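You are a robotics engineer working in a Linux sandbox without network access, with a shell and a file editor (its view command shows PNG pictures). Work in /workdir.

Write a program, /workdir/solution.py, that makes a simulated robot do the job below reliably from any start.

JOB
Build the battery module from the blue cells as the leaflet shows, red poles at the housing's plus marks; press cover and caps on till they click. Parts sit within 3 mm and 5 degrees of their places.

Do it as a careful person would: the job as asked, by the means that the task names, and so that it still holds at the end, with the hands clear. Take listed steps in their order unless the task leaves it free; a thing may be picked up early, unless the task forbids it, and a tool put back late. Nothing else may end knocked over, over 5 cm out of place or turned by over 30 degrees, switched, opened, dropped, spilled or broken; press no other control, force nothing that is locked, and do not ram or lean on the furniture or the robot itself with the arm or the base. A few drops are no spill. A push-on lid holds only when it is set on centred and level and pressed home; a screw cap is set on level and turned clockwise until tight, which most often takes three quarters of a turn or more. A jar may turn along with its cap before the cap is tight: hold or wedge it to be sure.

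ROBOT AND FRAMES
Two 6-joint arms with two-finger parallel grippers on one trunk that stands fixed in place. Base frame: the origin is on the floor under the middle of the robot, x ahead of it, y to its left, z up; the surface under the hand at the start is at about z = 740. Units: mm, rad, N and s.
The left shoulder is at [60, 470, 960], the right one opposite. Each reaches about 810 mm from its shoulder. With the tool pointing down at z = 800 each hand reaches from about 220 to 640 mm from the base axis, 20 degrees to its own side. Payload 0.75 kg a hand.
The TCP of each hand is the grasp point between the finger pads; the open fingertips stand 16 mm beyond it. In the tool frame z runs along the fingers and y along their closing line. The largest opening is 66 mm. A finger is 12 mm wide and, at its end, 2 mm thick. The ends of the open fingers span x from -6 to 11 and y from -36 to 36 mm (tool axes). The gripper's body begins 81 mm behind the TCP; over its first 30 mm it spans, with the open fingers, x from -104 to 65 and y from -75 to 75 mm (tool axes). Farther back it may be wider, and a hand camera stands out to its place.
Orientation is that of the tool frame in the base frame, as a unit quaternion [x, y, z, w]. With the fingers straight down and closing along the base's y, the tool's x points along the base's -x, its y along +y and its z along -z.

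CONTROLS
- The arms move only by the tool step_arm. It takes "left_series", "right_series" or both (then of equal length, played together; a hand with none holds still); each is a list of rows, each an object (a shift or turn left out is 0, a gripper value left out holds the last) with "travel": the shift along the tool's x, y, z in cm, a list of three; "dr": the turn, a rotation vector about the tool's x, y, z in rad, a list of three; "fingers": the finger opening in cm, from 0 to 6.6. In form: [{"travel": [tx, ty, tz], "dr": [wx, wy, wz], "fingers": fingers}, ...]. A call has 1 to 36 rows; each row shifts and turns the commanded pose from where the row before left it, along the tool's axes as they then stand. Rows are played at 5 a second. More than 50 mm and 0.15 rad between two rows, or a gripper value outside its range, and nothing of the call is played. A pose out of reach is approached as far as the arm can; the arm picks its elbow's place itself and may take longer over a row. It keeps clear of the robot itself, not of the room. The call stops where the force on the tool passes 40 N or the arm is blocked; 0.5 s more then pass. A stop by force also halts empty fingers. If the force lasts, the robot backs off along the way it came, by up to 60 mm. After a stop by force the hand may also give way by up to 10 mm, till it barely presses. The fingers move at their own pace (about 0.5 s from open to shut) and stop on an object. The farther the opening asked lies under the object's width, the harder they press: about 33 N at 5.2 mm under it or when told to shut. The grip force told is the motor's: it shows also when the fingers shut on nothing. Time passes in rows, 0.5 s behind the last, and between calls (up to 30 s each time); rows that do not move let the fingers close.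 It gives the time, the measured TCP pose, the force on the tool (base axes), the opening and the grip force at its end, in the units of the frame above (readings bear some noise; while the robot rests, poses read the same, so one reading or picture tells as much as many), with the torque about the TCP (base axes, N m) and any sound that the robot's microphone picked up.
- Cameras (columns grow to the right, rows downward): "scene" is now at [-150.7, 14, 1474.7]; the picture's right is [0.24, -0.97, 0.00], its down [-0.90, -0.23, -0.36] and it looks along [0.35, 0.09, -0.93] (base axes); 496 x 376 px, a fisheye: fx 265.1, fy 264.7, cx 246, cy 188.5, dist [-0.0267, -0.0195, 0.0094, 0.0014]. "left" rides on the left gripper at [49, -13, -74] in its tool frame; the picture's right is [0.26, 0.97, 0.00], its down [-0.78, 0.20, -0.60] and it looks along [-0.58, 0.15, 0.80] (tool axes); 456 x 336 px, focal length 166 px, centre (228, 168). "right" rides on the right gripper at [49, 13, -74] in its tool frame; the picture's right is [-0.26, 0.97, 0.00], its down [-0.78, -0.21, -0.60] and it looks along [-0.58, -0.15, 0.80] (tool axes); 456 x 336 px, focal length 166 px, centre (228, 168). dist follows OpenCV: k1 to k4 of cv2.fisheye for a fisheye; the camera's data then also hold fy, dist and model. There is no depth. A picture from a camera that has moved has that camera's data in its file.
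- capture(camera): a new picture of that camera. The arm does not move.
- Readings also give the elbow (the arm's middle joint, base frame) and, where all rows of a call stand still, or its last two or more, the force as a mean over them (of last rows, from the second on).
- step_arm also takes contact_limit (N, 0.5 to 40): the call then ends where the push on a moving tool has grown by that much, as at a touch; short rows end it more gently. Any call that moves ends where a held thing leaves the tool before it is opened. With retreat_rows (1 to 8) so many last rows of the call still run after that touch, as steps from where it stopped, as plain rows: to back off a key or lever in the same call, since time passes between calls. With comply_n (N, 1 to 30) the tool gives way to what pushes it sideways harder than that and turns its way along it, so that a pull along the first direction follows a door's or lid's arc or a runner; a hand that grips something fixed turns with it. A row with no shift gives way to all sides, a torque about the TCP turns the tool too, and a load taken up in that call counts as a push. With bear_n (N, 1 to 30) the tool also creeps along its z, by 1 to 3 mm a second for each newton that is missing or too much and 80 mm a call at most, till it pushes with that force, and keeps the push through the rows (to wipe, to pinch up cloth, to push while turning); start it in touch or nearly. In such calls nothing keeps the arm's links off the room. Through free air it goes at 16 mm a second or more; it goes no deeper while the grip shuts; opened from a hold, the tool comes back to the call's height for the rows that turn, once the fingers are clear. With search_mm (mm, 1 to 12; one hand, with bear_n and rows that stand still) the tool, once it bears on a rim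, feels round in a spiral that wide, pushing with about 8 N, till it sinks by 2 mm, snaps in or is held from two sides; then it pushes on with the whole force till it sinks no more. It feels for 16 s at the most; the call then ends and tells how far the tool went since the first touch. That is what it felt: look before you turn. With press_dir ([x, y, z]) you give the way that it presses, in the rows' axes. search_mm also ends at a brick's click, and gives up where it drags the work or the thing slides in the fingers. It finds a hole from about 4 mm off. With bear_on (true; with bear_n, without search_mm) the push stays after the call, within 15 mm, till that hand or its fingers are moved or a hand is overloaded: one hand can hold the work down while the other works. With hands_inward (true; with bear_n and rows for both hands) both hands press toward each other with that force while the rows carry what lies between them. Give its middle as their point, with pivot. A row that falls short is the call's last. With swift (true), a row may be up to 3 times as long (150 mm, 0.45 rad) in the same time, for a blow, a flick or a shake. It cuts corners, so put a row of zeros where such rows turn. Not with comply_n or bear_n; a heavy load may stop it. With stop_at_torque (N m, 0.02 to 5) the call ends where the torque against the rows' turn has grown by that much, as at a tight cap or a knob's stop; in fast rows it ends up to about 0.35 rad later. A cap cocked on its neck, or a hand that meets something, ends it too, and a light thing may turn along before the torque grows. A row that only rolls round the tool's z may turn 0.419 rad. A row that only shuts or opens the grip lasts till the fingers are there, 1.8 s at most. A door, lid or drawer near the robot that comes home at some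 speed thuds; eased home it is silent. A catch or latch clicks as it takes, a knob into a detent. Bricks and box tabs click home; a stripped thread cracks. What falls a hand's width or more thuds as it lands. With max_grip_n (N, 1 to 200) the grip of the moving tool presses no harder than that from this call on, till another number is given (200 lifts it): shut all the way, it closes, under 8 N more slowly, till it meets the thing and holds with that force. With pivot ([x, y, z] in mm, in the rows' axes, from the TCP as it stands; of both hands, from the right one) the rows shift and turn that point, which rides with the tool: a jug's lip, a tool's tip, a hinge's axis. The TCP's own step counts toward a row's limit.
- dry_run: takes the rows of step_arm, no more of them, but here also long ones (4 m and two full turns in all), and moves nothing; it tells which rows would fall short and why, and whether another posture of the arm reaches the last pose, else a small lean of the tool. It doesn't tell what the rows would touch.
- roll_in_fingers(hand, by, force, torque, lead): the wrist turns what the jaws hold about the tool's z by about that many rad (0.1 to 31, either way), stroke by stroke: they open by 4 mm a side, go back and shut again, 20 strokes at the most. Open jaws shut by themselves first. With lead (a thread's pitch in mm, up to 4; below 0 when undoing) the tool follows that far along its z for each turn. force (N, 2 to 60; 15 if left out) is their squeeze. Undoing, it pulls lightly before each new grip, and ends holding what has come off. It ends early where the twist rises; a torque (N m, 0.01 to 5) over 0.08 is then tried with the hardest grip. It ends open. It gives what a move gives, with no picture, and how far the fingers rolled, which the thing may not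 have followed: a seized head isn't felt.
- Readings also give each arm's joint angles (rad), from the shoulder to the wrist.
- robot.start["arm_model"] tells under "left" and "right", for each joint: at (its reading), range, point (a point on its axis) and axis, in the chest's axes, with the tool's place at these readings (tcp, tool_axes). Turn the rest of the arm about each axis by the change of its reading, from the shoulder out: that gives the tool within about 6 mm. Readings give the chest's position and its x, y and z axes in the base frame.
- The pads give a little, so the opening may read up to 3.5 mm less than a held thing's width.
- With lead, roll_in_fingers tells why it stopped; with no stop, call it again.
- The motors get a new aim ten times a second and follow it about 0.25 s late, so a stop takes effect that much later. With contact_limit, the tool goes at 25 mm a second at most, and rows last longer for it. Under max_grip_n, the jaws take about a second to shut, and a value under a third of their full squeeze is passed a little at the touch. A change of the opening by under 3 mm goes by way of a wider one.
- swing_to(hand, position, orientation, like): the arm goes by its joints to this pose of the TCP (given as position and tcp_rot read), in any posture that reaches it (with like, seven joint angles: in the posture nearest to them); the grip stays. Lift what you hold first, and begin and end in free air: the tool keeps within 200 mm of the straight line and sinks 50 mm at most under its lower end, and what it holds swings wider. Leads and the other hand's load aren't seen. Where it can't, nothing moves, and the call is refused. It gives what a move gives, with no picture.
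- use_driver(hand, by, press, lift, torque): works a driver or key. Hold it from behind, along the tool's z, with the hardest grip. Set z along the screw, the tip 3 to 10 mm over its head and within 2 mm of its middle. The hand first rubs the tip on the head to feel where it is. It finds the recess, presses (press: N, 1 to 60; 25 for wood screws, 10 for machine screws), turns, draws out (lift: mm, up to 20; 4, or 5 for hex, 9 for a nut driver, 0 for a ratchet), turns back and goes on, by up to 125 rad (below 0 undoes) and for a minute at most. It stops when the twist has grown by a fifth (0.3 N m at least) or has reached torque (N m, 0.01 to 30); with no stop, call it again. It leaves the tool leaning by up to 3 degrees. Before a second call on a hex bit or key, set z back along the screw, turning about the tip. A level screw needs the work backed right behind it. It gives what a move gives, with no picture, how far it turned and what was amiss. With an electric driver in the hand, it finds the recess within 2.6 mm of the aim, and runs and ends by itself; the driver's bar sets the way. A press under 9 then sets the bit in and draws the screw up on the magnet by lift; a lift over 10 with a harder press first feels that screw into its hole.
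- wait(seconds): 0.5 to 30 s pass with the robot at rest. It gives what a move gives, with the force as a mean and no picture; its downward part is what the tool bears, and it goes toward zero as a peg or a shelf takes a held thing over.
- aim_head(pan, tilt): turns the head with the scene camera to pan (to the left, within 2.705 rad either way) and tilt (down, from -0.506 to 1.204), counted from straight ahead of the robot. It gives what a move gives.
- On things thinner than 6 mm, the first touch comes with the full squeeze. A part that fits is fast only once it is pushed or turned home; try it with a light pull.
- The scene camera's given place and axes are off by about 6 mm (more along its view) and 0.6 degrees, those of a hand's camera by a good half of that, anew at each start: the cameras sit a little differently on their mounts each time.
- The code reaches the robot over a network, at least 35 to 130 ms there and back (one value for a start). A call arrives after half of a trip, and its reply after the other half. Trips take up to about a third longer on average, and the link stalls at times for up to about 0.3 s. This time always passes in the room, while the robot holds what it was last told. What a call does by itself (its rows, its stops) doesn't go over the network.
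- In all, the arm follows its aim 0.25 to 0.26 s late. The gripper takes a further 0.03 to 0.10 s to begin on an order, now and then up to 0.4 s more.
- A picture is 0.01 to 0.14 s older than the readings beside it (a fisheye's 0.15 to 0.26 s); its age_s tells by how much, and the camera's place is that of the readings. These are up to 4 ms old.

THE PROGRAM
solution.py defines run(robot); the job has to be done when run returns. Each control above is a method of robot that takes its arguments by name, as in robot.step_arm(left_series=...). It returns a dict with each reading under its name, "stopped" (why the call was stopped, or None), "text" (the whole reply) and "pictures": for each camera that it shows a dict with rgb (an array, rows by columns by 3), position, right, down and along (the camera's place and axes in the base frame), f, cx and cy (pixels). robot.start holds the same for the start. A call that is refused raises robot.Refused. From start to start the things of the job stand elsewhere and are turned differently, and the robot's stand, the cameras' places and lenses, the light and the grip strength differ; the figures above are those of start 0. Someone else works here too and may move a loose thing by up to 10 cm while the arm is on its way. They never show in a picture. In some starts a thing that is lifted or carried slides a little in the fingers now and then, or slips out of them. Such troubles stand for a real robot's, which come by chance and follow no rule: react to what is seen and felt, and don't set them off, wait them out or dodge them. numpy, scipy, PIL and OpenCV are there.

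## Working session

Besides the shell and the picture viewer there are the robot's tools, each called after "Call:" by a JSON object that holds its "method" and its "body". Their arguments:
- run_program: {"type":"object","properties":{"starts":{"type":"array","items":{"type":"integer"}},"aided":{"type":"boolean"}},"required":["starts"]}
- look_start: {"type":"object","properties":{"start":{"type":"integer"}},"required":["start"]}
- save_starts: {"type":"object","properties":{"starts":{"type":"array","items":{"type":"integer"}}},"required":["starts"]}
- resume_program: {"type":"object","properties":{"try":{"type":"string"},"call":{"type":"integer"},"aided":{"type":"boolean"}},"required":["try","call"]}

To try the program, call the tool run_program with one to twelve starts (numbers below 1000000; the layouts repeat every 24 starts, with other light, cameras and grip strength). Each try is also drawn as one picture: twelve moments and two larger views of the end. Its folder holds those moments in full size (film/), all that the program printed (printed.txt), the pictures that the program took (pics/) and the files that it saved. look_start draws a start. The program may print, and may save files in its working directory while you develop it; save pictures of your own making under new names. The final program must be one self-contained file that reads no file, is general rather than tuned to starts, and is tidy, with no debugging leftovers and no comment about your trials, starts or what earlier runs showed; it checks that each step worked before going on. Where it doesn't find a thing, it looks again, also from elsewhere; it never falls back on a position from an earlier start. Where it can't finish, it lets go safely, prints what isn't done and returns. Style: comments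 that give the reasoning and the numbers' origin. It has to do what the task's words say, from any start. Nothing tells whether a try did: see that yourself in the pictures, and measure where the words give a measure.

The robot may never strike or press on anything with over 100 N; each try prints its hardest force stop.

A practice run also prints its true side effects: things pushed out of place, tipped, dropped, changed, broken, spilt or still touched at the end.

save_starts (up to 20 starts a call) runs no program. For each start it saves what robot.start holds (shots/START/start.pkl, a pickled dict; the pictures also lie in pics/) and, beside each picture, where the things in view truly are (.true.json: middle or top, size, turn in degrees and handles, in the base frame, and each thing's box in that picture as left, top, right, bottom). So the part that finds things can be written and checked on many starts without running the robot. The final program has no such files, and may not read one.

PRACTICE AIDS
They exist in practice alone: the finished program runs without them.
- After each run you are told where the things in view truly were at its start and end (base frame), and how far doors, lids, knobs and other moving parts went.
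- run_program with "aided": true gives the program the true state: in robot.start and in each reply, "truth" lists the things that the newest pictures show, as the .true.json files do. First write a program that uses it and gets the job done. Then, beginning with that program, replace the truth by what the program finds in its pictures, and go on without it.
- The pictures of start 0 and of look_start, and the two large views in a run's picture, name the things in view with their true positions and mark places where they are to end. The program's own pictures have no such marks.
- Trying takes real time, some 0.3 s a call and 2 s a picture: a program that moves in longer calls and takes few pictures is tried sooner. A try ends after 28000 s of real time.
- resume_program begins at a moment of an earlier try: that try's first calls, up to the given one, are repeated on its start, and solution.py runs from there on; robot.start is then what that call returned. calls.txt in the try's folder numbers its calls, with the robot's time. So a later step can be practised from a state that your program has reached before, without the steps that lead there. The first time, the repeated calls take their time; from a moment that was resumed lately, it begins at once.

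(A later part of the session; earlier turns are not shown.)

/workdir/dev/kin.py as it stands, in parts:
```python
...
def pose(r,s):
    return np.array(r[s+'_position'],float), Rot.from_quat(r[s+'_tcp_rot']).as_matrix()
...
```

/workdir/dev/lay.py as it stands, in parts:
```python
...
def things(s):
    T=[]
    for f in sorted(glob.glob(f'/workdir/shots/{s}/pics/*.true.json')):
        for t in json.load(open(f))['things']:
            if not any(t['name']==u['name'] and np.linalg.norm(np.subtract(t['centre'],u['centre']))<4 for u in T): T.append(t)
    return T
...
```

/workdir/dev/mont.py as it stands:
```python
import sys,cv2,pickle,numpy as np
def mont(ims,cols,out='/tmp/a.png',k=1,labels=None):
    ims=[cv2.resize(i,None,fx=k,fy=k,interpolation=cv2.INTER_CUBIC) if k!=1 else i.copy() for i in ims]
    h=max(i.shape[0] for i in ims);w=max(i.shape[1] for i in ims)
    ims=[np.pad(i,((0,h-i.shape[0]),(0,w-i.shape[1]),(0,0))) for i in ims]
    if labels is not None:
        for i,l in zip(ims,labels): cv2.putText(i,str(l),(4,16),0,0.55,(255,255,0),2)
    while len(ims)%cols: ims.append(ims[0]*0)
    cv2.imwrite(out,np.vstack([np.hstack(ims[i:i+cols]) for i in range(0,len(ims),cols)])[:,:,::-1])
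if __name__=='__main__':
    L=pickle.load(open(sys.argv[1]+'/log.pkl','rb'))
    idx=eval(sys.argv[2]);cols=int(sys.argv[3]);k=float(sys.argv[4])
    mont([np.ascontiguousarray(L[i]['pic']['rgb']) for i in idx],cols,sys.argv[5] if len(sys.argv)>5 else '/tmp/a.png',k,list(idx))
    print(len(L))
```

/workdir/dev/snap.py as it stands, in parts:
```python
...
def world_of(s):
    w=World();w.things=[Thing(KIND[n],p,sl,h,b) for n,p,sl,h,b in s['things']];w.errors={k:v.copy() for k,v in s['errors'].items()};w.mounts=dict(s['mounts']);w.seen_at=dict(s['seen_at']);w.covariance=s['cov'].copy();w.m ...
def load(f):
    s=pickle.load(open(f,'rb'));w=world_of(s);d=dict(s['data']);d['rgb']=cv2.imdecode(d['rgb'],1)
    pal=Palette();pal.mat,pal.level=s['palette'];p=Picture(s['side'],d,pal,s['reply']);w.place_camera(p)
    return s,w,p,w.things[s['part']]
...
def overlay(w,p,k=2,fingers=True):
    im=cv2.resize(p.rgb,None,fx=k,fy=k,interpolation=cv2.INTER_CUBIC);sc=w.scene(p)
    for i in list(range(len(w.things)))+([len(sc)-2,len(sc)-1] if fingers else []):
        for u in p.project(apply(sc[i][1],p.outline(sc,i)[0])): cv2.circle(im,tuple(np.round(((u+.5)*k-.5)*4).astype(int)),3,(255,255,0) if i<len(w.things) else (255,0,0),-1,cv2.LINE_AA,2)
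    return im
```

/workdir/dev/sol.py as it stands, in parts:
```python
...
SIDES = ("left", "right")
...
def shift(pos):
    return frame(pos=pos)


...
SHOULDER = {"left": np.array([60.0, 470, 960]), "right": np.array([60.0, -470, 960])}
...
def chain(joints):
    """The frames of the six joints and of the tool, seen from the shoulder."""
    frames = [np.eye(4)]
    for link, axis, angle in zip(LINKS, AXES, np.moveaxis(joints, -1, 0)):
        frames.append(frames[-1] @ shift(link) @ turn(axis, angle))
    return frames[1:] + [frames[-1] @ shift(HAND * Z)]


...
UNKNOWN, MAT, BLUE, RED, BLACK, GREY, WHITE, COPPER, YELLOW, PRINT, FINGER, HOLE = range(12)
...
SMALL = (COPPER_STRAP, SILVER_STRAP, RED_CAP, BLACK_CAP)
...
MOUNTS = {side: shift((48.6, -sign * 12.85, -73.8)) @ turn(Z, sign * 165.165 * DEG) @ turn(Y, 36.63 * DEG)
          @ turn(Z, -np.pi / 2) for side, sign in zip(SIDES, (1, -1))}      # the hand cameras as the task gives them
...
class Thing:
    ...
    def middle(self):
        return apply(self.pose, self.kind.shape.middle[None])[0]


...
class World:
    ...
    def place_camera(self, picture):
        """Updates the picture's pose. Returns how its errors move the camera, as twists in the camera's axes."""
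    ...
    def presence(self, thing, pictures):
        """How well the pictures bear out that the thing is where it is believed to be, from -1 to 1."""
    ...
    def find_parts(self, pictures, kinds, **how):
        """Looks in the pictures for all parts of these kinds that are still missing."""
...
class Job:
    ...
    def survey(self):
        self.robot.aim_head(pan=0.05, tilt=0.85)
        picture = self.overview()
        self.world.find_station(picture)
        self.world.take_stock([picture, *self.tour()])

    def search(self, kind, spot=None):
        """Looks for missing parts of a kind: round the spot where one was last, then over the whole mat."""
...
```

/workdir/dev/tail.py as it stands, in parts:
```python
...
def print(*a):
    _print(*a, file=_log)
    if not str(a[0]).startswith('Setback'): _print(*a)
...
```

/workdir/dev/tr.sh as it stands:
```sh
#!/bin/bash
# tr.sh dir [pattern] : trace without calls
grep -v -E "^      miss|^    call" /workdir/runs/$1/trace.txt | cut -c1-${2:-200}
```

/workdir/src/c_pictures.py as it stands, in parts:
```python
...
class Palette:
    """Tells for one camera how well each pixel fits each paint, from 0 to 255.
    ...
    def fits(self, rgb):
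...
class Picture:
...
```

```bash
cd /workdir && dev/tr.sh 016_start104 190 | tail -120
```

```text
   down [ 0.5 -0.   2.2]
   down [ 0.3  0.1 -0.1]
    look#11 cell held=True ok=True pres 0.92 agree 0.81 d [-0.4 -0.9 -0.3] [-0.5  0.3 -0.3] true [-15.   0.  55.] yaw 0 tilt 1 err [-0.1  0.4 -0.8]
   held misfit 0.20
    look#12 cell held=False ok=True pres 0.82 agree 0.99 d [-0.1 -0.1  0.5] [0.3 0.  0.3] true [-15.   0.  55.] yaw 0 tilt 0 err [-0.2 -0.1 -0.3]
   misfit 0.07 [-0.5 -0.   0.2]
 LEG cell [450. 391. 796.] up1.00 left cost 0.9 stop None rough False w56 lean 30
    look#13 cell held=False ok=True pres -0.27 agree 0.64 d [-0.1  0.1  1.6] [-0.2  0.1  0.4] true [-346.  -40.   51.] yaw -24 tilt 0 err [-0.2  0.3  0.7]
    look#14 cell held=True ok=False pres -0.30 agree 0.54 d [0. 0. 0.] [0. 0. 0.] true [-346.  -38.   96.] yaw -24 tilt 0 err [-0.1 -0.3  1.4]
Setback: the cell doesn't sit in the hand as it should
    look#15 cell held=True ok=True pres 1.07 agree 0.79 d [-2.4  0.5 -1. ] [ 0.5  1.5 -0.3] true [-300. -196.   88.] yaw -75 tilt 0 err [-0.2  0.8  0.1]
    look#16 cell held=False ok=True pres 1.27 agree 0.81/0.76 d [0.8 1.7 0.4] [1.1 0.7 0.3] true [-299. -198.   45.] yaw -74 tilt 0 err [1.2 0.5 0.4]
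 LEG cell [292. 343. 792.] up1.00 left cost 0.9 stop None rough False w56 lean 29
    look#17 cell held=False ok=True pres 1.45 agree 0.89 d [-0.1  0.7 -0.1] [ 0.4  0.3 -0.9] true [-299. -198.   45.] yaw -74 tilt 0 err [1.6 0.5 0.3]
    look#18 cell held=True ok=True pres 1.12 agree 0.78 d [-0.3  0.8 -0.9] [ 0.5  0.2 -0.1] true [-296. -198.   91.] yaw -75 tilt 0 err [ 1.8  1.  -0.2]
    look#19 cell held=True ok=True pres 1.25 agree 0.83 d [ 0.5 -1.2  0.1] [-0.8 -0.5  0.5] true [ 46.  -4. 167.] yaw 0 tilt 3 err [-0.1  0.9  0. ]
    look#20 cell held=True ok=True pres 1.14 agree 0.80 d [-1.5  0.8 -0.3] [ 0.5  0.9 -0.1] true [ 46.  -2. 116.] yaw 0 tilt 2 err [-1.2  1.7 -1.2]
   down [3.4 1.9 0.5]
   down [ 2.3 -0.1  2.3]
    look#21 cell held=True ok=True pres 1.03 agree 0.86 d [ 1.3 -2.7  0.1] [-1.7 -0.6  0.2] true [46.  1. 57.] yaw 0 tilt 2 err [-0.4  0.3 -1. ]
   held misfit 0.66
    look#22 cell held=False ok=True pres 0.86 agree 0.98/0.99 d [ 0.7 -0.9 -1.2] [ 0.7 -0.4  0.1] true [46.  0. 55.] yaw 0 tilt 0 err [ 0.1 -0.6 -0.2]
   misfit 0.14 [ 1.9 -0.9  0.3]
 LEG cell [565. 386. 796.] up1.00 left cost 1.9 stop None rough False w56 lean 12
    look#23 cell held=False ok=True pres 1.42 agree 0.93 d [ 0.1  0.1 -0.4] [ 0.  -0.1  0.3] true [-341.   74.   51.] yaw -18 tilt 0 err [ 0.1  0.6 -1.1]
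    look#24 cell held=True ok=True pres 1.51 agree 0.89 d [ 0.3  0.4 -0.7] [0.1 0.1 0. ] true [-341.   73.   95.] yaw -18 tilt 0 err [-0.1  0.8 -1.6]
    look#25 cell held=True ok=True pres 1.21 agree 0.78/0.80 d [-1.5  0.5 -4.9] [ 0.4  1.3 -0.2] true [-43.  -1. 162.] yaw 0 tilt 1 err [ 0.3 -0.6 -0.2]
    look#26 cell held=True ok=True pres 1.23 agree 0.84 d [-0.4 -0.3 -0.3] [-0.2  0.3  0. ] true [-44.   1. 115.] yaw 0 tilt 0 err [ 0.4 -0.1 -0.9]
   down [-0.2 -0.3  3.2]
   down [-0.3 -0.3 -0.3]
    look#27 cell held=True ok=True pres 1.15 agree 0.88 d [-1.  -0.6  0.5] [-0.3  0.5 -0.2] true [-45.   0.  55.] yaw 0 tilt 1 err [ 0.5  0.3 -0.6]
   held misfit 0.09
    look#28 cell held=False ok=True pres 1.05 agree 0.85 d [ 0.2 -1.2  0.5] [-0.9  0.2 -0.2] true [-45.   0.  55.] yaw 0 tilt 0 err [ 0.1  0.8 -0.1]
   misfit 0.28 [-0.9 -2.1  0.4]
 LEG cell [331. 211. 790.] up1.00 left cost 2.7 stop None rough False w56 lean 22
    look#29 cell held=False ok=True pres 1.61 agree 0.90 d [-0.4 -0.1  0.7] [-0.1 -0.   0.1] true [-166. -160.   45.] yaw -65 tilt 0 err [ 0.3  0.6 -0.3]
    look#30 cell held=True ok=True pres 1.61 agree 0.87 d [-2.  -1.2 -0.9] [-0.9  1.7 -0.3] true [-165. -159.   89.] yaw -65 tilt 1 err [ 1.5 -1.  -0.9]
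    look#31 cell held=True ok=True pres 1.26 agree 0.88 d [ 0.4 -0.   0.6] [ 0.1 -0.2 -0.2] true [ 15.  -2. 167.] yaw 0 tilt 2 err [0.5 1.4 0.1]
    look#32 cell held=True ok=True pres 1.22 agree 0.83 d [-0.2  0.5  0.1] [0.3 0.  0. ] true [ 14.   0. 115.] yaw 0 tilt 2 err [ 0.9  1.1 -0.5]
   down [ 1.3 -0.7  2.8]
   down [ 1.9 -0.7 -0.1]
    look#33 cell held=True ok=True pres 1.09 agree 0.83 d [ 1.7  0.2 -0. ] [ 0.1 -1.1 -0. ] true [16.  1. 55.] yaw 0 tilt 1 err [-0.1  0.9  0.4]
   held misfit 0.44
    look#34 cell held=False ok=True pres 1.01 agree 0.95 d [-1.4  0.6  0.3] [-0.4  1.8  0. ] true [15.  0. 55.] yaw 0 tilt 0 err [0.7 0.8 0.7]
   misfit 0.46 [-1.8 -1.4  1.2]
 LEG cell [613. 148. 790.] up1.00 left cost 9.9 stop [314. 327.] rough False w25 lean 22
    look#35 cell held=False ok=True pres 1.50 agree 0.97 d [-0.2  0.7  1. ] [ 0.2 -0.2 -0.1] true [-104.  123.   45.] yaw 1 tilt 0 err [0.5 0.6 0.5]
    look#36 cell held=True ok=True pres 1.67 agree 0.89 d [-1.4  1.1  0.5] [0.2 1.1 0.4] true [-105.  124.   91.] yaw 1 tilt 1 err [0.1 0.7 0.1]
    look#37 cell held=True ok=True pres 0.62 agree 0.46/0.68 d [ 7.2  3.7 -8. ] [ 1.9 -4.4  0.5] true [-284. -177.   80.] yaw -47 tilt 2 err [-2.2  1.8  0. ]
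    look#38 cell held=False ok=True pres 0.88 agree 0.72/0.82 d [-5.2  5.3  1.4] [ 3.7 -0.  -1. ] true [-279. -179.   45.] yaw -47 tilt 0 err [-2.  -1.   0.9]
 LEG cell [310. 326. 792.] up1.00 left cost 5.9 stop None rough False w56 lean 38
    look#39 cell held=False ok=True pres 1.32 agree 0.85/0.87 d [ 0.4 -5.6 -0.9] [-3.9  0.4  0. ] true [-279. -179.   45.] yaw -47 tilt 0 err [-1.   1.  -0.2]
    look#40 cell held=True ok=True pres 0.86 agree 0.88 d [-0.7 -0.1 -0.1] [0.1 1.1 0.2] true [-279. -179.   89.] yaw -47 tilt 0 err [-0.5  1.  -0.1]
    look#41 cell held=True ok=True pres 1.53 agree 0.35/0.77 d [ 2.8 -0.3 -5.7] [-0.1 -1.9 -0.4] true [ 76.   1. 163.] yaw 0 tilt 3 err [-1.5 -0.5 -0. ]
    look#42 cell held=True ok=True pres 1.16 agree 0.87 d [-0.   0.1 -0.3] [ 0.1 -0.2  0.1] true [ 73.   4. 116.] yaw 0 tilt 1 err [-0.9 -0.5 -0.1]
   down [-0.5 -0.1 -0. ]
   down [ 0.7  0.8 -0. ]
    look#43 cell held=True ok=True pres 0.63 agree 0.70 d [ 0.4  0.1 -0. ] [ 0.1 -0.9  0.9] true [75.  1. 55.] yaw 0 tilt 1 err [-0.1 -0.5 -0. ]
   held misfit 0.26
    look#44 cell held=False ok=True pres 0.96 agree 0.65 d [-0.2  1.8 -0.1] [ 0.9  0.8 -0.5] true [75.  0. 55.] yaw 0 tilt 0 err [-0.6 -0.6 -0.1]
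   misfit 0.22 [0.6 1.6 0.4]
 LEG carrier [336. -38. 749.] up1.00 left cost 8.1 stop None rough False w58.4 lean 2
    look#45 carrier held=False ok=True pres 0.90 agree 0.74 d [-0.2  0.4 -0.1] [ 1.4  0.1 -0.2] true [  83. -154.    3.] yaw -1 tilt 0 err [-0.2 -0.7  0.4]
    look#46 carrier held=True ok=True pres 0.85 agree 0.54 d [-1.7  0.2 -0.3] [ 0.4 -0.  -0.2] true [  86. -154.   47.] yaw -2 tilt 0 err [-0.6 -0.2  0.2]
    look#47 carrier held=True ok=True pres 0.51 agree 0.54 d [-0.1  0.   0.1] [-0.2  0.1 -0. ] true [  0.   0. 127.] yaw 0 tilt 0 err [ 0.6 -0.1  0.2]
   down [-0.4 -0.1  0.1]
    look#48 carrier held=True ok=True pres 0.55 agree 0.83 d [-0.5 -0.   0.1] [ 0.2 -0.2  0. ] true [  0.   0. 103.] yaw 0 tilt 0 err [-0.4 -0.7 -0.1]
   held misfit 0.18
    look#49 carrier held=False ok=True pres 0.52 agree 0.94 d [ 0.8  0.8 -0.4] [ 0.2 -0.1 -0.1] true [  1.   1. 103.] yaw 0 tilt 0 err [-0.5 -0.8 -0.4]
   misfit 0.33 [ 0.6  0.5 -0.4]
 LEG copper strap [ 504. -350.  745.] up1.00 right cost 6.7 stop None rough False w12.8 lean 55
    look#50 copper strap held=False ok=True pres 0.86 agree 0.78 d [-0.6  0.3  0.1] [-0.9  0.5 -0. ] true [396.  14.  -1.] yaw -47 tilt 0 err [-0.6 -1.2  0.9]
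    look#51 copper strap held=True ok=True pres 0.43 agree 0.60 d [ 0.3  0.  -0.5] [ 0.1  2.2 -0.2] true [395.  15.  45.] yaw -48 tilt 1 err [ 0.4 -1.3  0.5]
    look#52 copper strap held=True ok=True pres 0.48 agree 0.34/0.81 d [ 1.2  0.  -2.8] [ 0.8  2.  -0.1] true [-59.  15. 123.] yaw -1 tilt 0 err [-1.4  0.5 -0.7]
   down [ 0.5 -0.6  0. ]
    look#53 copper strap held=True ok=True pres 0.43 agree 0.83 d [-0.1 -0.4  0.1] [-0.4  0.2 -1.2] true [-59.  15. 105.] yaw -1 tilt 3 err [-0.5  1.3 -1.3]
   held misfit 0.21
    look#54 copper strap held=False ok=True pres 0.76 agree 0.80/0.44 d [ 0.3  0.9 -0.3] [-1.5  0.1  1.1] true [-59.  15. 104.] yaw -1 tilt 0 err [-0.9  0.3 -0.5]
   misfit 0.18 [-0.2  0.5 -0.3]
 LEG copper strap [ 566. -236.  745.] up1.00 right cost 3.3 stop None rough False w12.8 lean 45
    look#55 copper strap held=False ok=True pres 0.88 agree 0.86 d [-0.1  0.4  0.2] [-0.4  0.1 -0.8] true [281.  76.  -1.] yaw 77 tilt 0 err [-0.5 -0.5  0.8]
    look#56 copper strap held=True ok=True pres 0.78 agree 0.64 d [ 0.7 -0.2  1.3] [ 0.  -4.2  0.1] true [279.  76.  44.] yaw 77 tilt 0 err [-0.1 -0.2  0.8]
    look#57 copper strap held=True ok=True pres 0.39 agree 0.80 d [ 0.8  0.2 -0.6] [-0.1  0.7  0.1] true [  2.  15. 125.] yaw 0 tilt 4 err [-1.4 -0.3  0.1]
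   down [-0.6  0.4  0.6]
    look#58 copper strap held=True ok=True pres 0.65 agree 0.53 d [-0.8 -0.1 -0.1] [-0.3  1.5 -0.4] true [  1.  15. 105.] yaw 0 tilt 3 err [-0.4  0.  -0.6]
   held misfit 0.30
    look#59 copper strap held=False ok=True pres 0.63 agree 0.82 d [-1.   0.3  0. ] [-0.6 -0.5  0.2] true [  1.  15. 104.] yaw 0 tilt 0 err [ 0.8 -0.3  0.5]
   misfit 0.50 [-1.8  0.9  0.7]
SEARCHED copper strap None -> [([376.0, -283.0, 745.0], np.float64(1.0))] missing true [ 329. -113.   -1.] yaw 28 tilt 0 err [-0.5 -0.9  0.6]
 LEG copper strap [ 376. -283.  745.] up1.00 right cost 1.8 stop None rough False w12.8 lean 30
    look#60 copper strap held=False ok=True pres 0.96 agree 0.98 d [ 0.8 -0.2  0.2] [0.  0.1 0.3] true [ 329. -113.   -1.] yaw 28 tilt 0 err [ 0.3 -0.7  0.8]
    look#61 copper strap held=True ok=True pres 0.87 agree 0.83 d [ 0.2 -0.  -1.1] [0.3 0.  0.2] true [ 329. -111.   44.] yaw 28 tilt 0 err [ 0.4 -0.7 -1.1]
    look#62 copper strap held=True ok=True pres 0.06 agree 0.64/0.14 d [-0.   0.1  0.7] [0.3 0.9 0.9] true [ 60.  14. 125.] yaw 1 tilt 0 err [-0.4  0.3 -1. ]
   down [-0.4 -0.1  0.5]
    look#63 copper strap held=True ok=True pres 0.33 agree 0.70 d [-0.4 -0.2  0.4] [-0.3  0.7 -1.2] true [ 61.  15. 104.] yaw 0 tilt 1 err [-0.2  0.2  0.2]
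   held misfit 0.27
    look#64 copper strap held=False ok=True pres 0.50 agree 0.86 d [-0.  -0.2  1. ] [-0.9  0.1 -1.4] true [ 61.  15. 104.] yaw 0 tilt 0 err [-0.2  0.3  1.2]
   misfit 0.50 [-0.9  0.2  1.4]
SEARCHED copper strap None -> [] missing true [ 61.  15. 104.] yaw 0 tilt 0 err [-0.2  0.2 -0.5]
Setback: no copper strap is to be seen
SEARCHED copper strap None -> [] missing true [ 61.  15. 104.] yaw 0 tilt 0 err [-0.2  0.1 -0.5]
Setback: no copper strap is to be seen
SEARCHED copper strap None -> [] missing true [ 61.  15. 104.] yaw 0 tilt 0 err [-0.2  0.1 -0.5]
Setback: no copper strap is to be seen
SEARCHED copper strap None -> [] missing true [ 61.  15. 104.] yaw 0 tilt 0 err [-0.2  0.1 -0.5]
Setback: no copper strap is to be seen
SEARCHED copper strap None -> [] missing true [ 61.  15. 104.] yaw 0 tilt 0 err [-0.1  0.1 -0.5]
Setback: no copper strap is to be seen
SEARCHED copper strap None -> [] missing true [ 61.  15. 104.] yaw 0 tilt 0 err [-0.1  0.1 -0.5]
Setback: no copper strap is to be seen
SEARCHED copper strap None -> [] missing true [ 61.  15. 104.] yaw 0 tilt 0 err [-0.1  0.1 -0.5]
Setback: no copper strap is to be seen
SEARCHED copper strap None -> [] missing true [ 61.  15. 104.] yaw 0 tilt 0 err [-0.1  0.1 -0.5]
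Setback: no copper strap is to be seen
SEARCHED copper strap None -> [] missing true [ 61.  15. 104.] yaw 0 tilt 0 err [-0.1  0.1 -0.5]
Setback: no copper strap is to be seen
SEARCHED copper strap None -> [] missing true [ 61.  15. 104.] yaw 0 tilt 0 err [-0.1  0.1 -0.5]
Setback: no copper strap is to be seen
Not done: copper strap, copper strap, silver strap, silver strap, cover, red cap, black cap
END cpu 163 calls 643
```

```bash
cd /workdir && ls runs/016_start104 | grep -v -E "look|snap"; ls runs/016_start104/film; ls runs/016_start104/pics | head -30; head -12 runs/016_start104/trace.txt | cut -c1-200; grep SURVEY runs/016_start10*/trace.txt; cat dev/tsurvey.py dev/all.sh
```

```text
calls.txt
film
film.png
pics
printed.txt
solution.py
survey.pkl
trace.txt
00_0s.png
01_27s.png
02_84s.png
03_166s.png
04_264s.png
05_373s.png
06_584s.png
07_809s.png
08_1006s.png
09_1177s.png
10_1457s.png
11_1648s.png
000_left.json
000_left.png
000_right.json
000_right.png
000_scene.json
000_scene.png
006_scene.json
006_scene.png
009_left.json
009_left.png
012_left.json
012_left.png
014_left.json
014_left.png
017_left.json
017_left.png
019_left.json
019_left.png
022_left.json
022_left.png
025_left.json
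025_left.png
027_left.json
027_left.png
030_left.json
030_left.png
034_right.json
034_right.png
038_right.json
038_right.png
    call#2 t6 l n19  gap66.0 F[6 1 3]  
      miss [-0.5 -0.1 -0.8] q [-2.4 -0.4  3.   3.  -0.2 -4.8] way [ 1. -1.  1.  0. -1.  1.] fr [1.00] at [0.51, -0.579, 2.032, 0.003, 1.691, -0.016] aim [0.5171, -0.5883, 2.0264, 0.0, 1.6895, -0.0066]
    call#3 t11 r n22  gap66.0 F[4 0 4]  
      miss [-0.8 -0.4  0.7] q [ 1.4 -2.4 -1.  -5.   1.8 -1.2] way [-1. -1.  1. -1. -1. -1.] fr [1.00] at [-0.511, -0.581, 2.028, -0.005, 1.693, 0.01] aim [-0.5171, -0.5883, 2.0264, -0.001, 1.6895, 0.0
    call#5 t16 l n21  gap66.0 F[-6  7 -3]  
      miss [ 0.7  0.5 -1.5] q [ 0.8  4.4 -1.4  2.8  1.8 -2.1] way [-1.  1. -1.  1. -1. -1.] fr [1.00] at [-0.85, 0.265, 1.499, 0.084, 1.267, -0.611] aim [-0.8555, 0.2542, 1.4839, 0.0836, 1.2628, -0.61
    call#7 t21 l n23  gap66.0 F[-6  9 -3]  
      miss [-0.6  0.3 -0.2] q [-1.4 -1.4  2.9  1.3 -0.8 -1.1] way [-1.   1.  -1.  -0.9  1.   1. ] fr [0.95] at [-0.965, 0.354, 1.391, 0.084, 1.428, 1.204] aim [-0.9681, 0.3478, 1.3722, 0.0818, 1.4297,
    call#9 t24 l n10  gap66.0 F[ 8 -4  0]  
      miss [-2.2  0.7  0.4] q [-1.5 -7.9 10.5  2.2 -2.7 -1.9] way [ 1. -1.  1. -1. -1. -1.] fr [0.96] at [-0.426, 0.323, 1.41, -0.161, 1.339, 1.176] aim [-0.42, 0.3008, 1.3966, -0.1669, 1.34, 1.1735]
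    call#11 t27 l n12  gap66.0 F[-10   8  -1]  
      miss [ 0.1  1.6 -0.9] q [ 3.6 -0.9  3.7 -4.7  0.9  9.3] way [-1.  1. -1.  1. -1. -1.] fr [0.90] at [-0.621, 0.496, 1.208, -0.145, 0.97, 0.309] aim [-0.6289, 0.4867, 1.1877, -0.1405, 0.9645, 0.29
runs/016_start104/trace.txt:SURVEY [('copper', 2)] [490.  45. 790.] cpu 30
runs/016_start105/trace.txt:SURVEY [('black ', 0)] [489. -54. 790.] cpu 28
runs/016_start106/trace.txt:SURVEY [] [530.  -3. 790.] cpu 28
runs/016_start107/trace.txt:SURVEY [] [480. -42. 790.] cpu 29
runs/016_start108/trace.txt:SURVEY [] [495. -42. 789.] cpu 28
runs/016_start109/trace.txt:SURVEY [] [485.  -1. 789.] cpu 32
import time,sys,pickle,glob
from sol import *
import sol
from mont import mont
np.set_printoptions(precision=2,suppress=True,linewidth=170)
LIM=5
def load(s): return pickle.load(open(glob.glob(f'/workdir/runs/01[01]_start{s}/log.pkl')[0],'rb'))
NAME={'blue cell':CELL,'module housing':HOUSING,'busbar carrier':CARRIER,'copper strap':COPPER_STRAP,'silver strap':SILVER_STRAP,'busbar cover':COVER,'red pole cap':RED_CAP,'black pole cap':BLACK_CAP,'module leaflet':LEAFLET}
def truths(L):
    T=[]
    for l in L:
        for t in l['truth']:
            if t['name'] in NAME and not any(t['name']==u['name'] and np.linalg.norm(np.subtract(t['centre'],u['centre']))<4 for u in T): T.append(t)
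    return T
def overlay(w,p,k=2):
    im=cv2.resize(p.rgb,None,fx=k,fy=k,interpolation=cv2.INTER_CUBIC);sc=w.scene(p)
    for i in range(len(sc)):
        if sc[i][0] is w.mat: continue
        P=p.outline(sc,i)[0]
        for u in p.project(apply(sc[i][1],P)): cv2.circle(im,tuple(np.round(((u+.5)*k-.5)*4).astype(int)),3,(255,255,0),-1,cv2.LINE_AA,2)
    return im
def compare(w,T,verbose=False):
    pairs=[];out=[]
    for th in w.things:
        c=[t for t in T if NAME[t['name']] is th.kind]
        if not c:
            if th.kind not in FIXTURES: out.append(f'EXTRA {th.kind.name} {th.middle.round()} q{th.quality:.2f}')
            continue
        t=min(c,key=lambda t:np.linalg.norm(t['centre']-th.middle))
        if th.kind is HOUSING: t['centre'][2]=790
        if np.linalg.norm(t['centre']-th.middle)>28: out.append(f'EXTRA {th.kind.name} {th.middle.round()} q{getattr(th,"quality",0):.2f}')
        else: pairs.append((th,t))
    out+=[f"MISS {t['name']} {t['centre']}" for t in T if not any(t is u for _,u in pairs)]
    A=np.array([th.middle for th,t in pairs if th.kind is not LEAFLET]);B=np.array([t['centre'] for th,t in pairs if th.kind is not LEAFLET])
    A[:,2]=B[:,2]=0;R=Rotation.align_vectors(B-B.mean(0),A-A.mean(0))[0];g=R.as_rotvec()[2]/DEG;E=[];sc=np.sqrt(((A-A.mean(0))**2).sum()/((B-B.mean(0))**2).sum())
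    for th,t in pairs:
        e=R.apply(th.middle-A.mean(0))+B.mean(0)-t['centre'];M=R.as_matrix()@th.pose[:3,:3]
        tilt=np.degrees(np.arccos(np.clip(M[2,2],-1,1)));dy=0
        if t['tilt']<20 and 'cap' not in t['name']:
            per=180 if th.kind in(COPPER_STRAP,SILVER_STRAP,COVER) else 360
            dy=(np.degrees(np.arctan2(M[1,0],M[0,0]))-t['yaw']+per/2)%per-per/2
        if th.kind is not LEAFLET: E.append(np.linalg.norm(e))
        if verbose or np.linalg.norm(e)>(12 if th.kind is LEAFLET else LIM) or abs(dy)>LIM+1 or abs(tilt-t['tilt'])>LIM+1: out.append(f"{th.kind.name} {t['centre']} e{e.round(1)} yaw{dy:.1f} tilt{tilt:.1f}/{t['tilt']} q{getattr(th,'quality',0):.2f}")
    return f'n={len(w.things)-6} gauge {(A-B).mean(0).round(1)} {g:.1f} scale {sc:.4f} med {np.median(E):.1f} minq {min(getattr(t,"quality",1) for t in w.things):.2f}',out
def survey(s,idx=None):
    L=load(s);P={c:Palette() for c in('scene','left','right')}
    ps=[Picture(l['cam'],l['pic'],P[l['cam']],l['r']) for i,l in enumerate(L) if idx is None or i in idx]
    w=World();w.find_station(ps[0]);w.take_stock(ps)
    for th in w.things: th.quality=1 if th.kind in FIXTURES else w.presence(th,ps)
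    return w,ps,truths(L)
if __name__=='__main__':
    for s in eval(sys.argv[1]):
        t=time.time();w,ps,T=survey(s);a,out=compare(w,T,len(sys.argv)>2)
        print(s,'%.0fs'%(time.time()-t),a,*['\n    '+o for o in out],flush=True)
        pickle.dump([(th.kind.name,th.pose) for th in w.things]+[None,w.mat.solids[0],w.errors],open(f'/tmp/w{s}.pkl','wb'))
        if len(sys.argv)>2: mont([overlay(w,ps[i]) for i in eval(sys.argv[2])],3,k=.65)
#!/bin/bash
# all.sh script : runs script on both halves of the layouts
cd /workdir; cat src/*.py > dev/sol.py; cd dev; export OMP_NUM_THREADS=1
python3 $1 "range(48,60)" > /tmp/o1 2>&1 & python3 $1 "range(60,72)" > /tmp/o2 2>&1; wait; cat /tmp/o1 /tmp/o2 | cut -c1-${2:-120}
```

View /workdir/runs/016_start104/film.png

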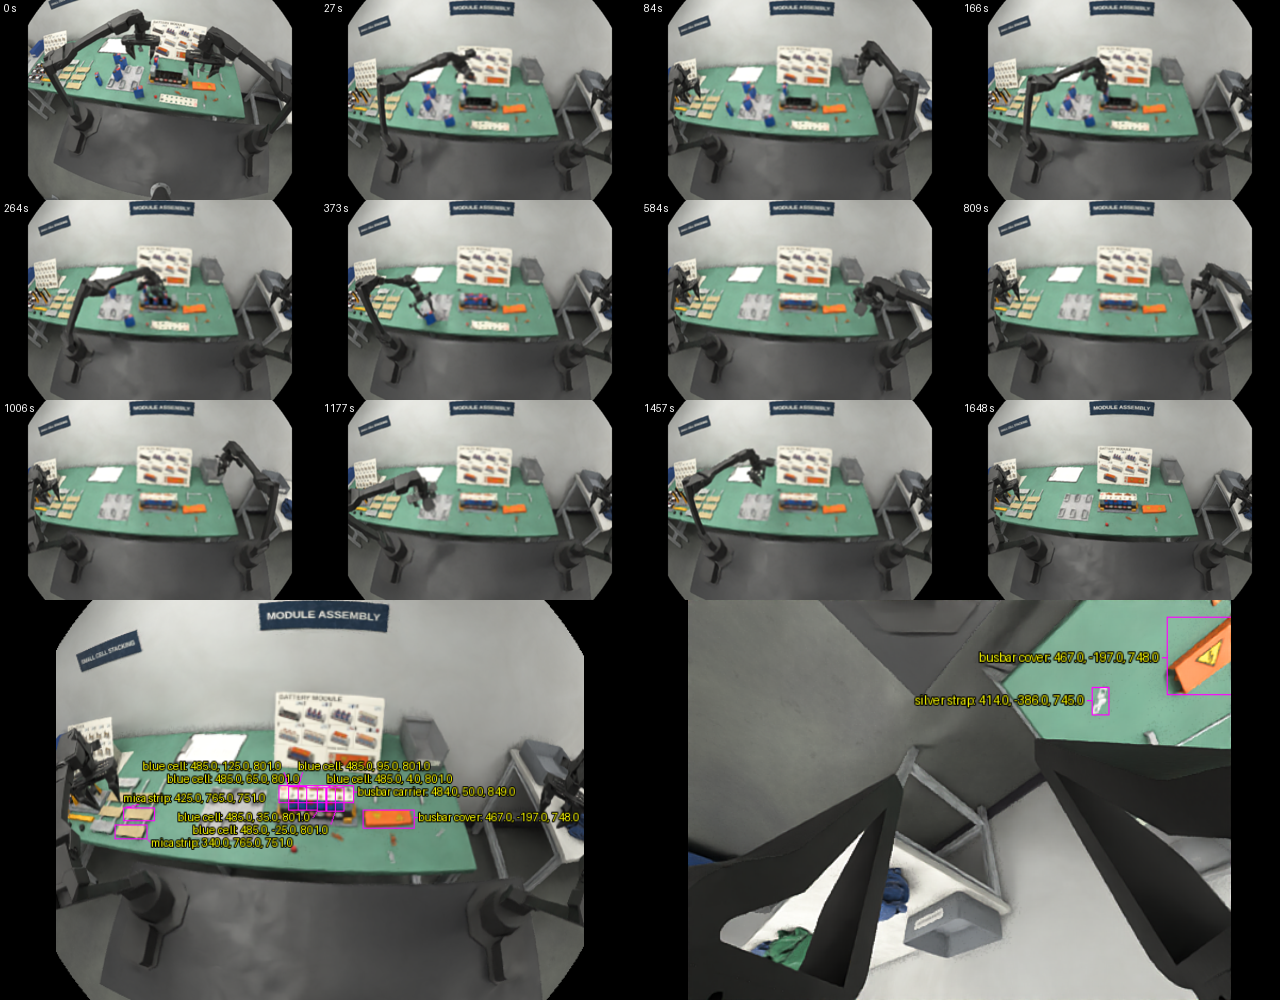

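```bash
cd /workdir && cat runs/016_start104/pics/038_right.json; echo; head -50 runs/016_start104/calls.txt | cut -c1-150; cat dev/mont.py; cd runs/016_start104/pics; python3 -c "
import cv2,glob,sys
sys.path.insert(0,'/workdir/dev')
from mont import mont
fs=sorted(glob.glob('0[3-5]*_right.png'))[:9];print(fs)
mont([cv2.imread(f)[...,::-1] for f in fs],3,k=1)"
```

```text
{"position": [343.4, -151.5, 1048.9], "right": [-0.9403, -0.3396, -0.0232], "down": [-0.2997, 0.7936, 0.5295], "along": [-0.1614, 0.5048, -0.848], "f": 165.6, "cx": 228.0, "cy": 168.0, "age_s": 0.044}
1 1.2 s aim_head
2 5.7 s step_arm
3 10.7 s step_arm
4 10.8 s capture
5 16.1 s step_arm
6 16.1 s capture
7 21.4 s step_arm
8 21.5 s capture
9 24.2 s step_arm
10 24.3 s capture
11 27.4 s step_arm
12 27.5 s capture
13 30.2 s step_arm
14 30.3 s capture
15 36.2 s step_arm
16 36.3 s capture
17 41.6 s step_arm
18 41.6 s capture
19 44.3 s step_arm
20 44.4 s capture
21 51.6 s step_arm
22 51.7 s capture
23 59.0 s step_arm
24 63.8 s step_arm
25 64.0 s capture
26 69.3 s step_arm
27 69.4 s capture
28 72.0 s step_arm
29 72.1 s capture
30 75.2 s step_arm
31 75.3 s capture
32 78.0 s step_arm
33 78.1 s capture
34 84.0 s step_arm
35 84.1 s capture
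36 89.4 s step_arm
37 89.5 s capture
38 92.2 s step_arm
39 92.3 s capture
40 99.4 s step_arm
41 99.5 s capture
42 135.3 s step_arm
43 140.1 s step_arm
44 144.7 s step_arm
45 144.8 s capture
46 147.0 s step_arm
47 148.2 s step_arm
48 150.2 s step_arm
49 150.3 s capture
50 157.2 s step_arm
import sys,cv2,pickle,numpy as np
def mont(ims,cols,out='/tmp/a.png',k=1,labels=None):
    ims=[cv2.resize(i,None,fx=k,fy=k,interpolation=cv2.INTER_CUBIC) if k!=1 else i.copy() for i in ims]
    h=max(i.shape[0] for i in ims);w=max(i.shape[1] for i in ims)
    ims=[np.pad(i,((0,h-i.shape[0]),(0,w-i.shape[1]),(0,0))) for i in ims]
    if labels is not None:
        for i,l in zip(ims,labels): cv2.putText(i,str(l),(4,16),0,0.55,(255,255,0),2)
    while len(ims)%cols: ims.append(ims[0]*0)
    cv2.imwrite(out,np.vstack([np.hstack(ims[i:i+cols]) for i in range(0,len(ims),cols)])[:,:,::-1])
if __name__=='__main__':
    L=pickle.load(open(sys.argv[1]+'/log.pkl','rb'))
    idx=eval(sys.argv[2]);cols=int(sys.argv[3]);k=float(sys.argv[4])
    mont([np.ascontiguousarray(L[i]['pic']['rgb']) for i in idx],cols,sys.argv[5] if len(sys.argv)>5 else '/tmp/a.png',k,list(idx))
    print(len(L))
['034_right.png', '038_right.png', '040_right.png', '043_right.png', '045_right.png', '048_right.png', '051_right.png', '053_right.png', '056_right.png']
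```

View /tmp/a.png

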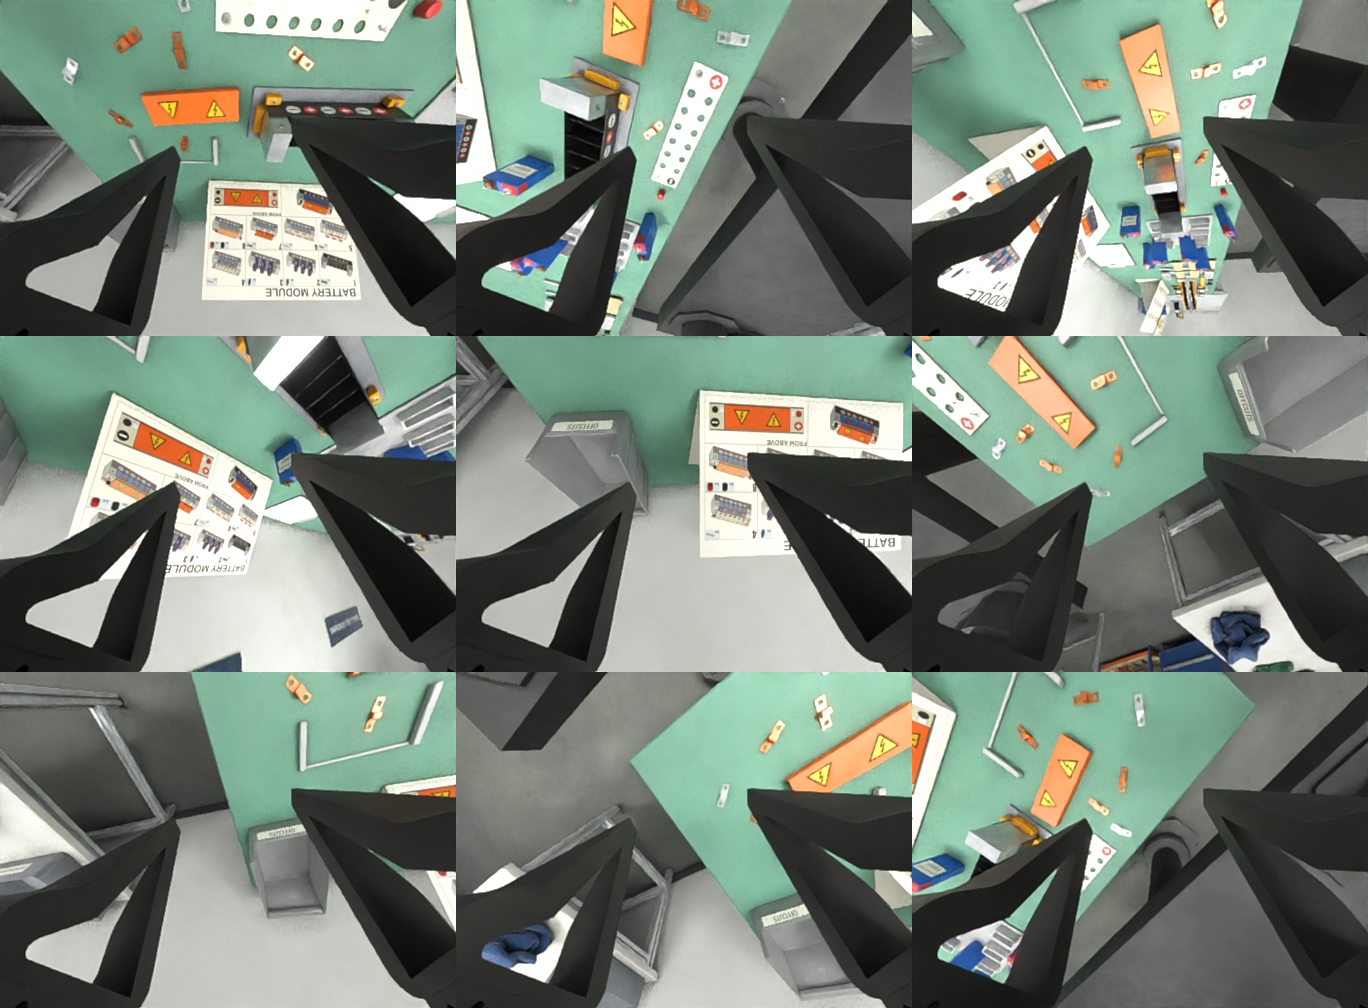

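```bash
cd /workdir && cat > dev/pics.py <<'E'
import json,glob,re,ast
from snap import *
def postures(run):
    out={'left':[],'right':[]};side=gap=None
    for l in open(f'/workdir/runs/{run}/trace.txt'):
        m=re.match(r'\s+(?:call|CALL)#\d+ t\d+ (\w) .*?gap([\d.]+)',l)
        if m: side,gap={'l':'left','r':'right'}[m[1]],float(m[2])
        m=re.search(r' at (\[.*?\]) aim',l)
        if m: out[side].append((np.array(ast.literal_eval(m[1])),gap))
    return out
def pictures(run,first=0,count=19):
    P=postures(run);pal={c:Palette() for c in('scene','left','right')};out=[]
    cams={s:shift(SHOULDER[s])@chain(np.array([q for q,_ in P[s]]))[-1]@MOUNTS[s] for s in SIDES}
    fs=[f for f in sorted(glob.glob(f'/workdir/runs/{run}/pics/*.png'),key=lambda f:int(f.split('/')[-1].split('_')[0])) if '/000_' not in f]
    for f in fs[first:first+count]:
        d=json.load(open(f[:-3]+'json'));d['rgb']=np.ascontiguousarray(cv2.imread(f)[...,::-1]);c=f[:-4].split('_')[-1];r=None
        if c in SIDES:
            e=np.linalg.norm(cams[c][:,:3,3]-d['position'],axis=1)+200*np.linalg.norm(cams[c][:,:3,2]-d['along'],axis=1)+200*np.linalg.norm(cams[c][:,:3,0]-d['right'],axis=1)
            q,gap=P[c][e.argmin()];s=-1 if c=='left' else 1
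            r={c+'_joint angles':np.insert(q*np.array([s,1,1,s,1,s]),2,0),c+'_finger_gap':gap}
        out.append(Picture(c,d,pal[c],r))
    return out
E
cat > dev/t7.py <<'E'
from pics import *
from mont import mont
import sys
run=sys.argv[1]
ps=pictures(run);w=world_of(pickle.load(open(f'/workdir/runs/{run}/survey.pkl','rb')))
for p in ps:w.place_camera(p)
print([(t.kind.name,t.middle.round(),round(w.presence(t,ps),2)) for t in w.things if t.kind in SMALL])
n=len(w.things)
w.find_parts(ps,SMALL)
for t in w.things[n:]:
    print(t.kind.name,t.middle.round(),t.pose[2,2],w.presence(t,ps))
    print([round(w.presence(t,[p]),2) for p in ps])
ims=[]
for i in (10,12,16,17):
    ims+=[overlay(w,ps[i],1,False),np.dstack([ps[i].fits[COPPER],ps[i].fits[MAT],ps[i].fits[YELLOW]])]
mont(ims,2,k=1.4)
E
cd dev; OMP_NUM_THREADS=1 python3 t7.py 016_start104
```

```text
[('copper strap', array([ 504., -350.,  745.]), np.float64(0.67)), ('copper strap', array([ 565., -235.,  745.]), np.float64(0.4)), ('red cap', array([334., 108., 750.]), np.float64(0.69)), ('silver strap', array([ 322., -200.,  745.]), np.float64(0.9)), ('silver strap', array([ 418., -391.,  745.]), np.float64(0.86)), ('black cap', array([633., 201., 750.]), np.float64(0.64))]
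copper strap [394. -28. 745.] 0.9999999999999998 0.38350591167096004
[np.float64(0.09), np.float64(0.74), np.float64(0.59), np.float64(0.56), np.float64(0.0), np.float64(0.0), np.float64(0.0), np.float64(0.0), np.float64(0.0), np.float64(0.0), np.float64(0.22), np.float64(-0.51), np.float64(0.54), np.float64(0.0), np.float64(0.0), np.float64(0.32), np.float64(0.0), np.float64(0.0), np.float64(0.0)]
copper strap [ 377. -284.  745.] 1.0 0.36559567085916617
[np.float64(0.18), np.float64(0.0), np.float64(0.41), np.float64(0.23), np.float64(0.72), np.float64(0.0), np.float64(0.0), np.float64(0.0), np.float64(0.0), np.float64(0.0), np.float64(0.8), np.float64(0.0), np.float64(-0.24), np.float64(0.0), np.float64(0.0), np.float64(0.52), np.float64(0.0), np.float64(-0.18), np.float64(0.74)]
copper strap [ 388. -212.  745.] 1.0000000000000007 0.3070180707786064
[np.float64(0.19), np.float64(0.66), np.float64(0.17), np.float64(0.18), np.float64(0.66), np.float64(0.0), np.float64(0.0), np.float64(0.0), np.float64(0.0), np.float64(0.0), np.float64(0.83), np.float64(0.89), np.float64(-0.5), np.float64(0.0), np.float64(0.0), np.float64(0.49), np.float64(0.0), np.float64(-0.7), np.float64(-0.08)]
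```

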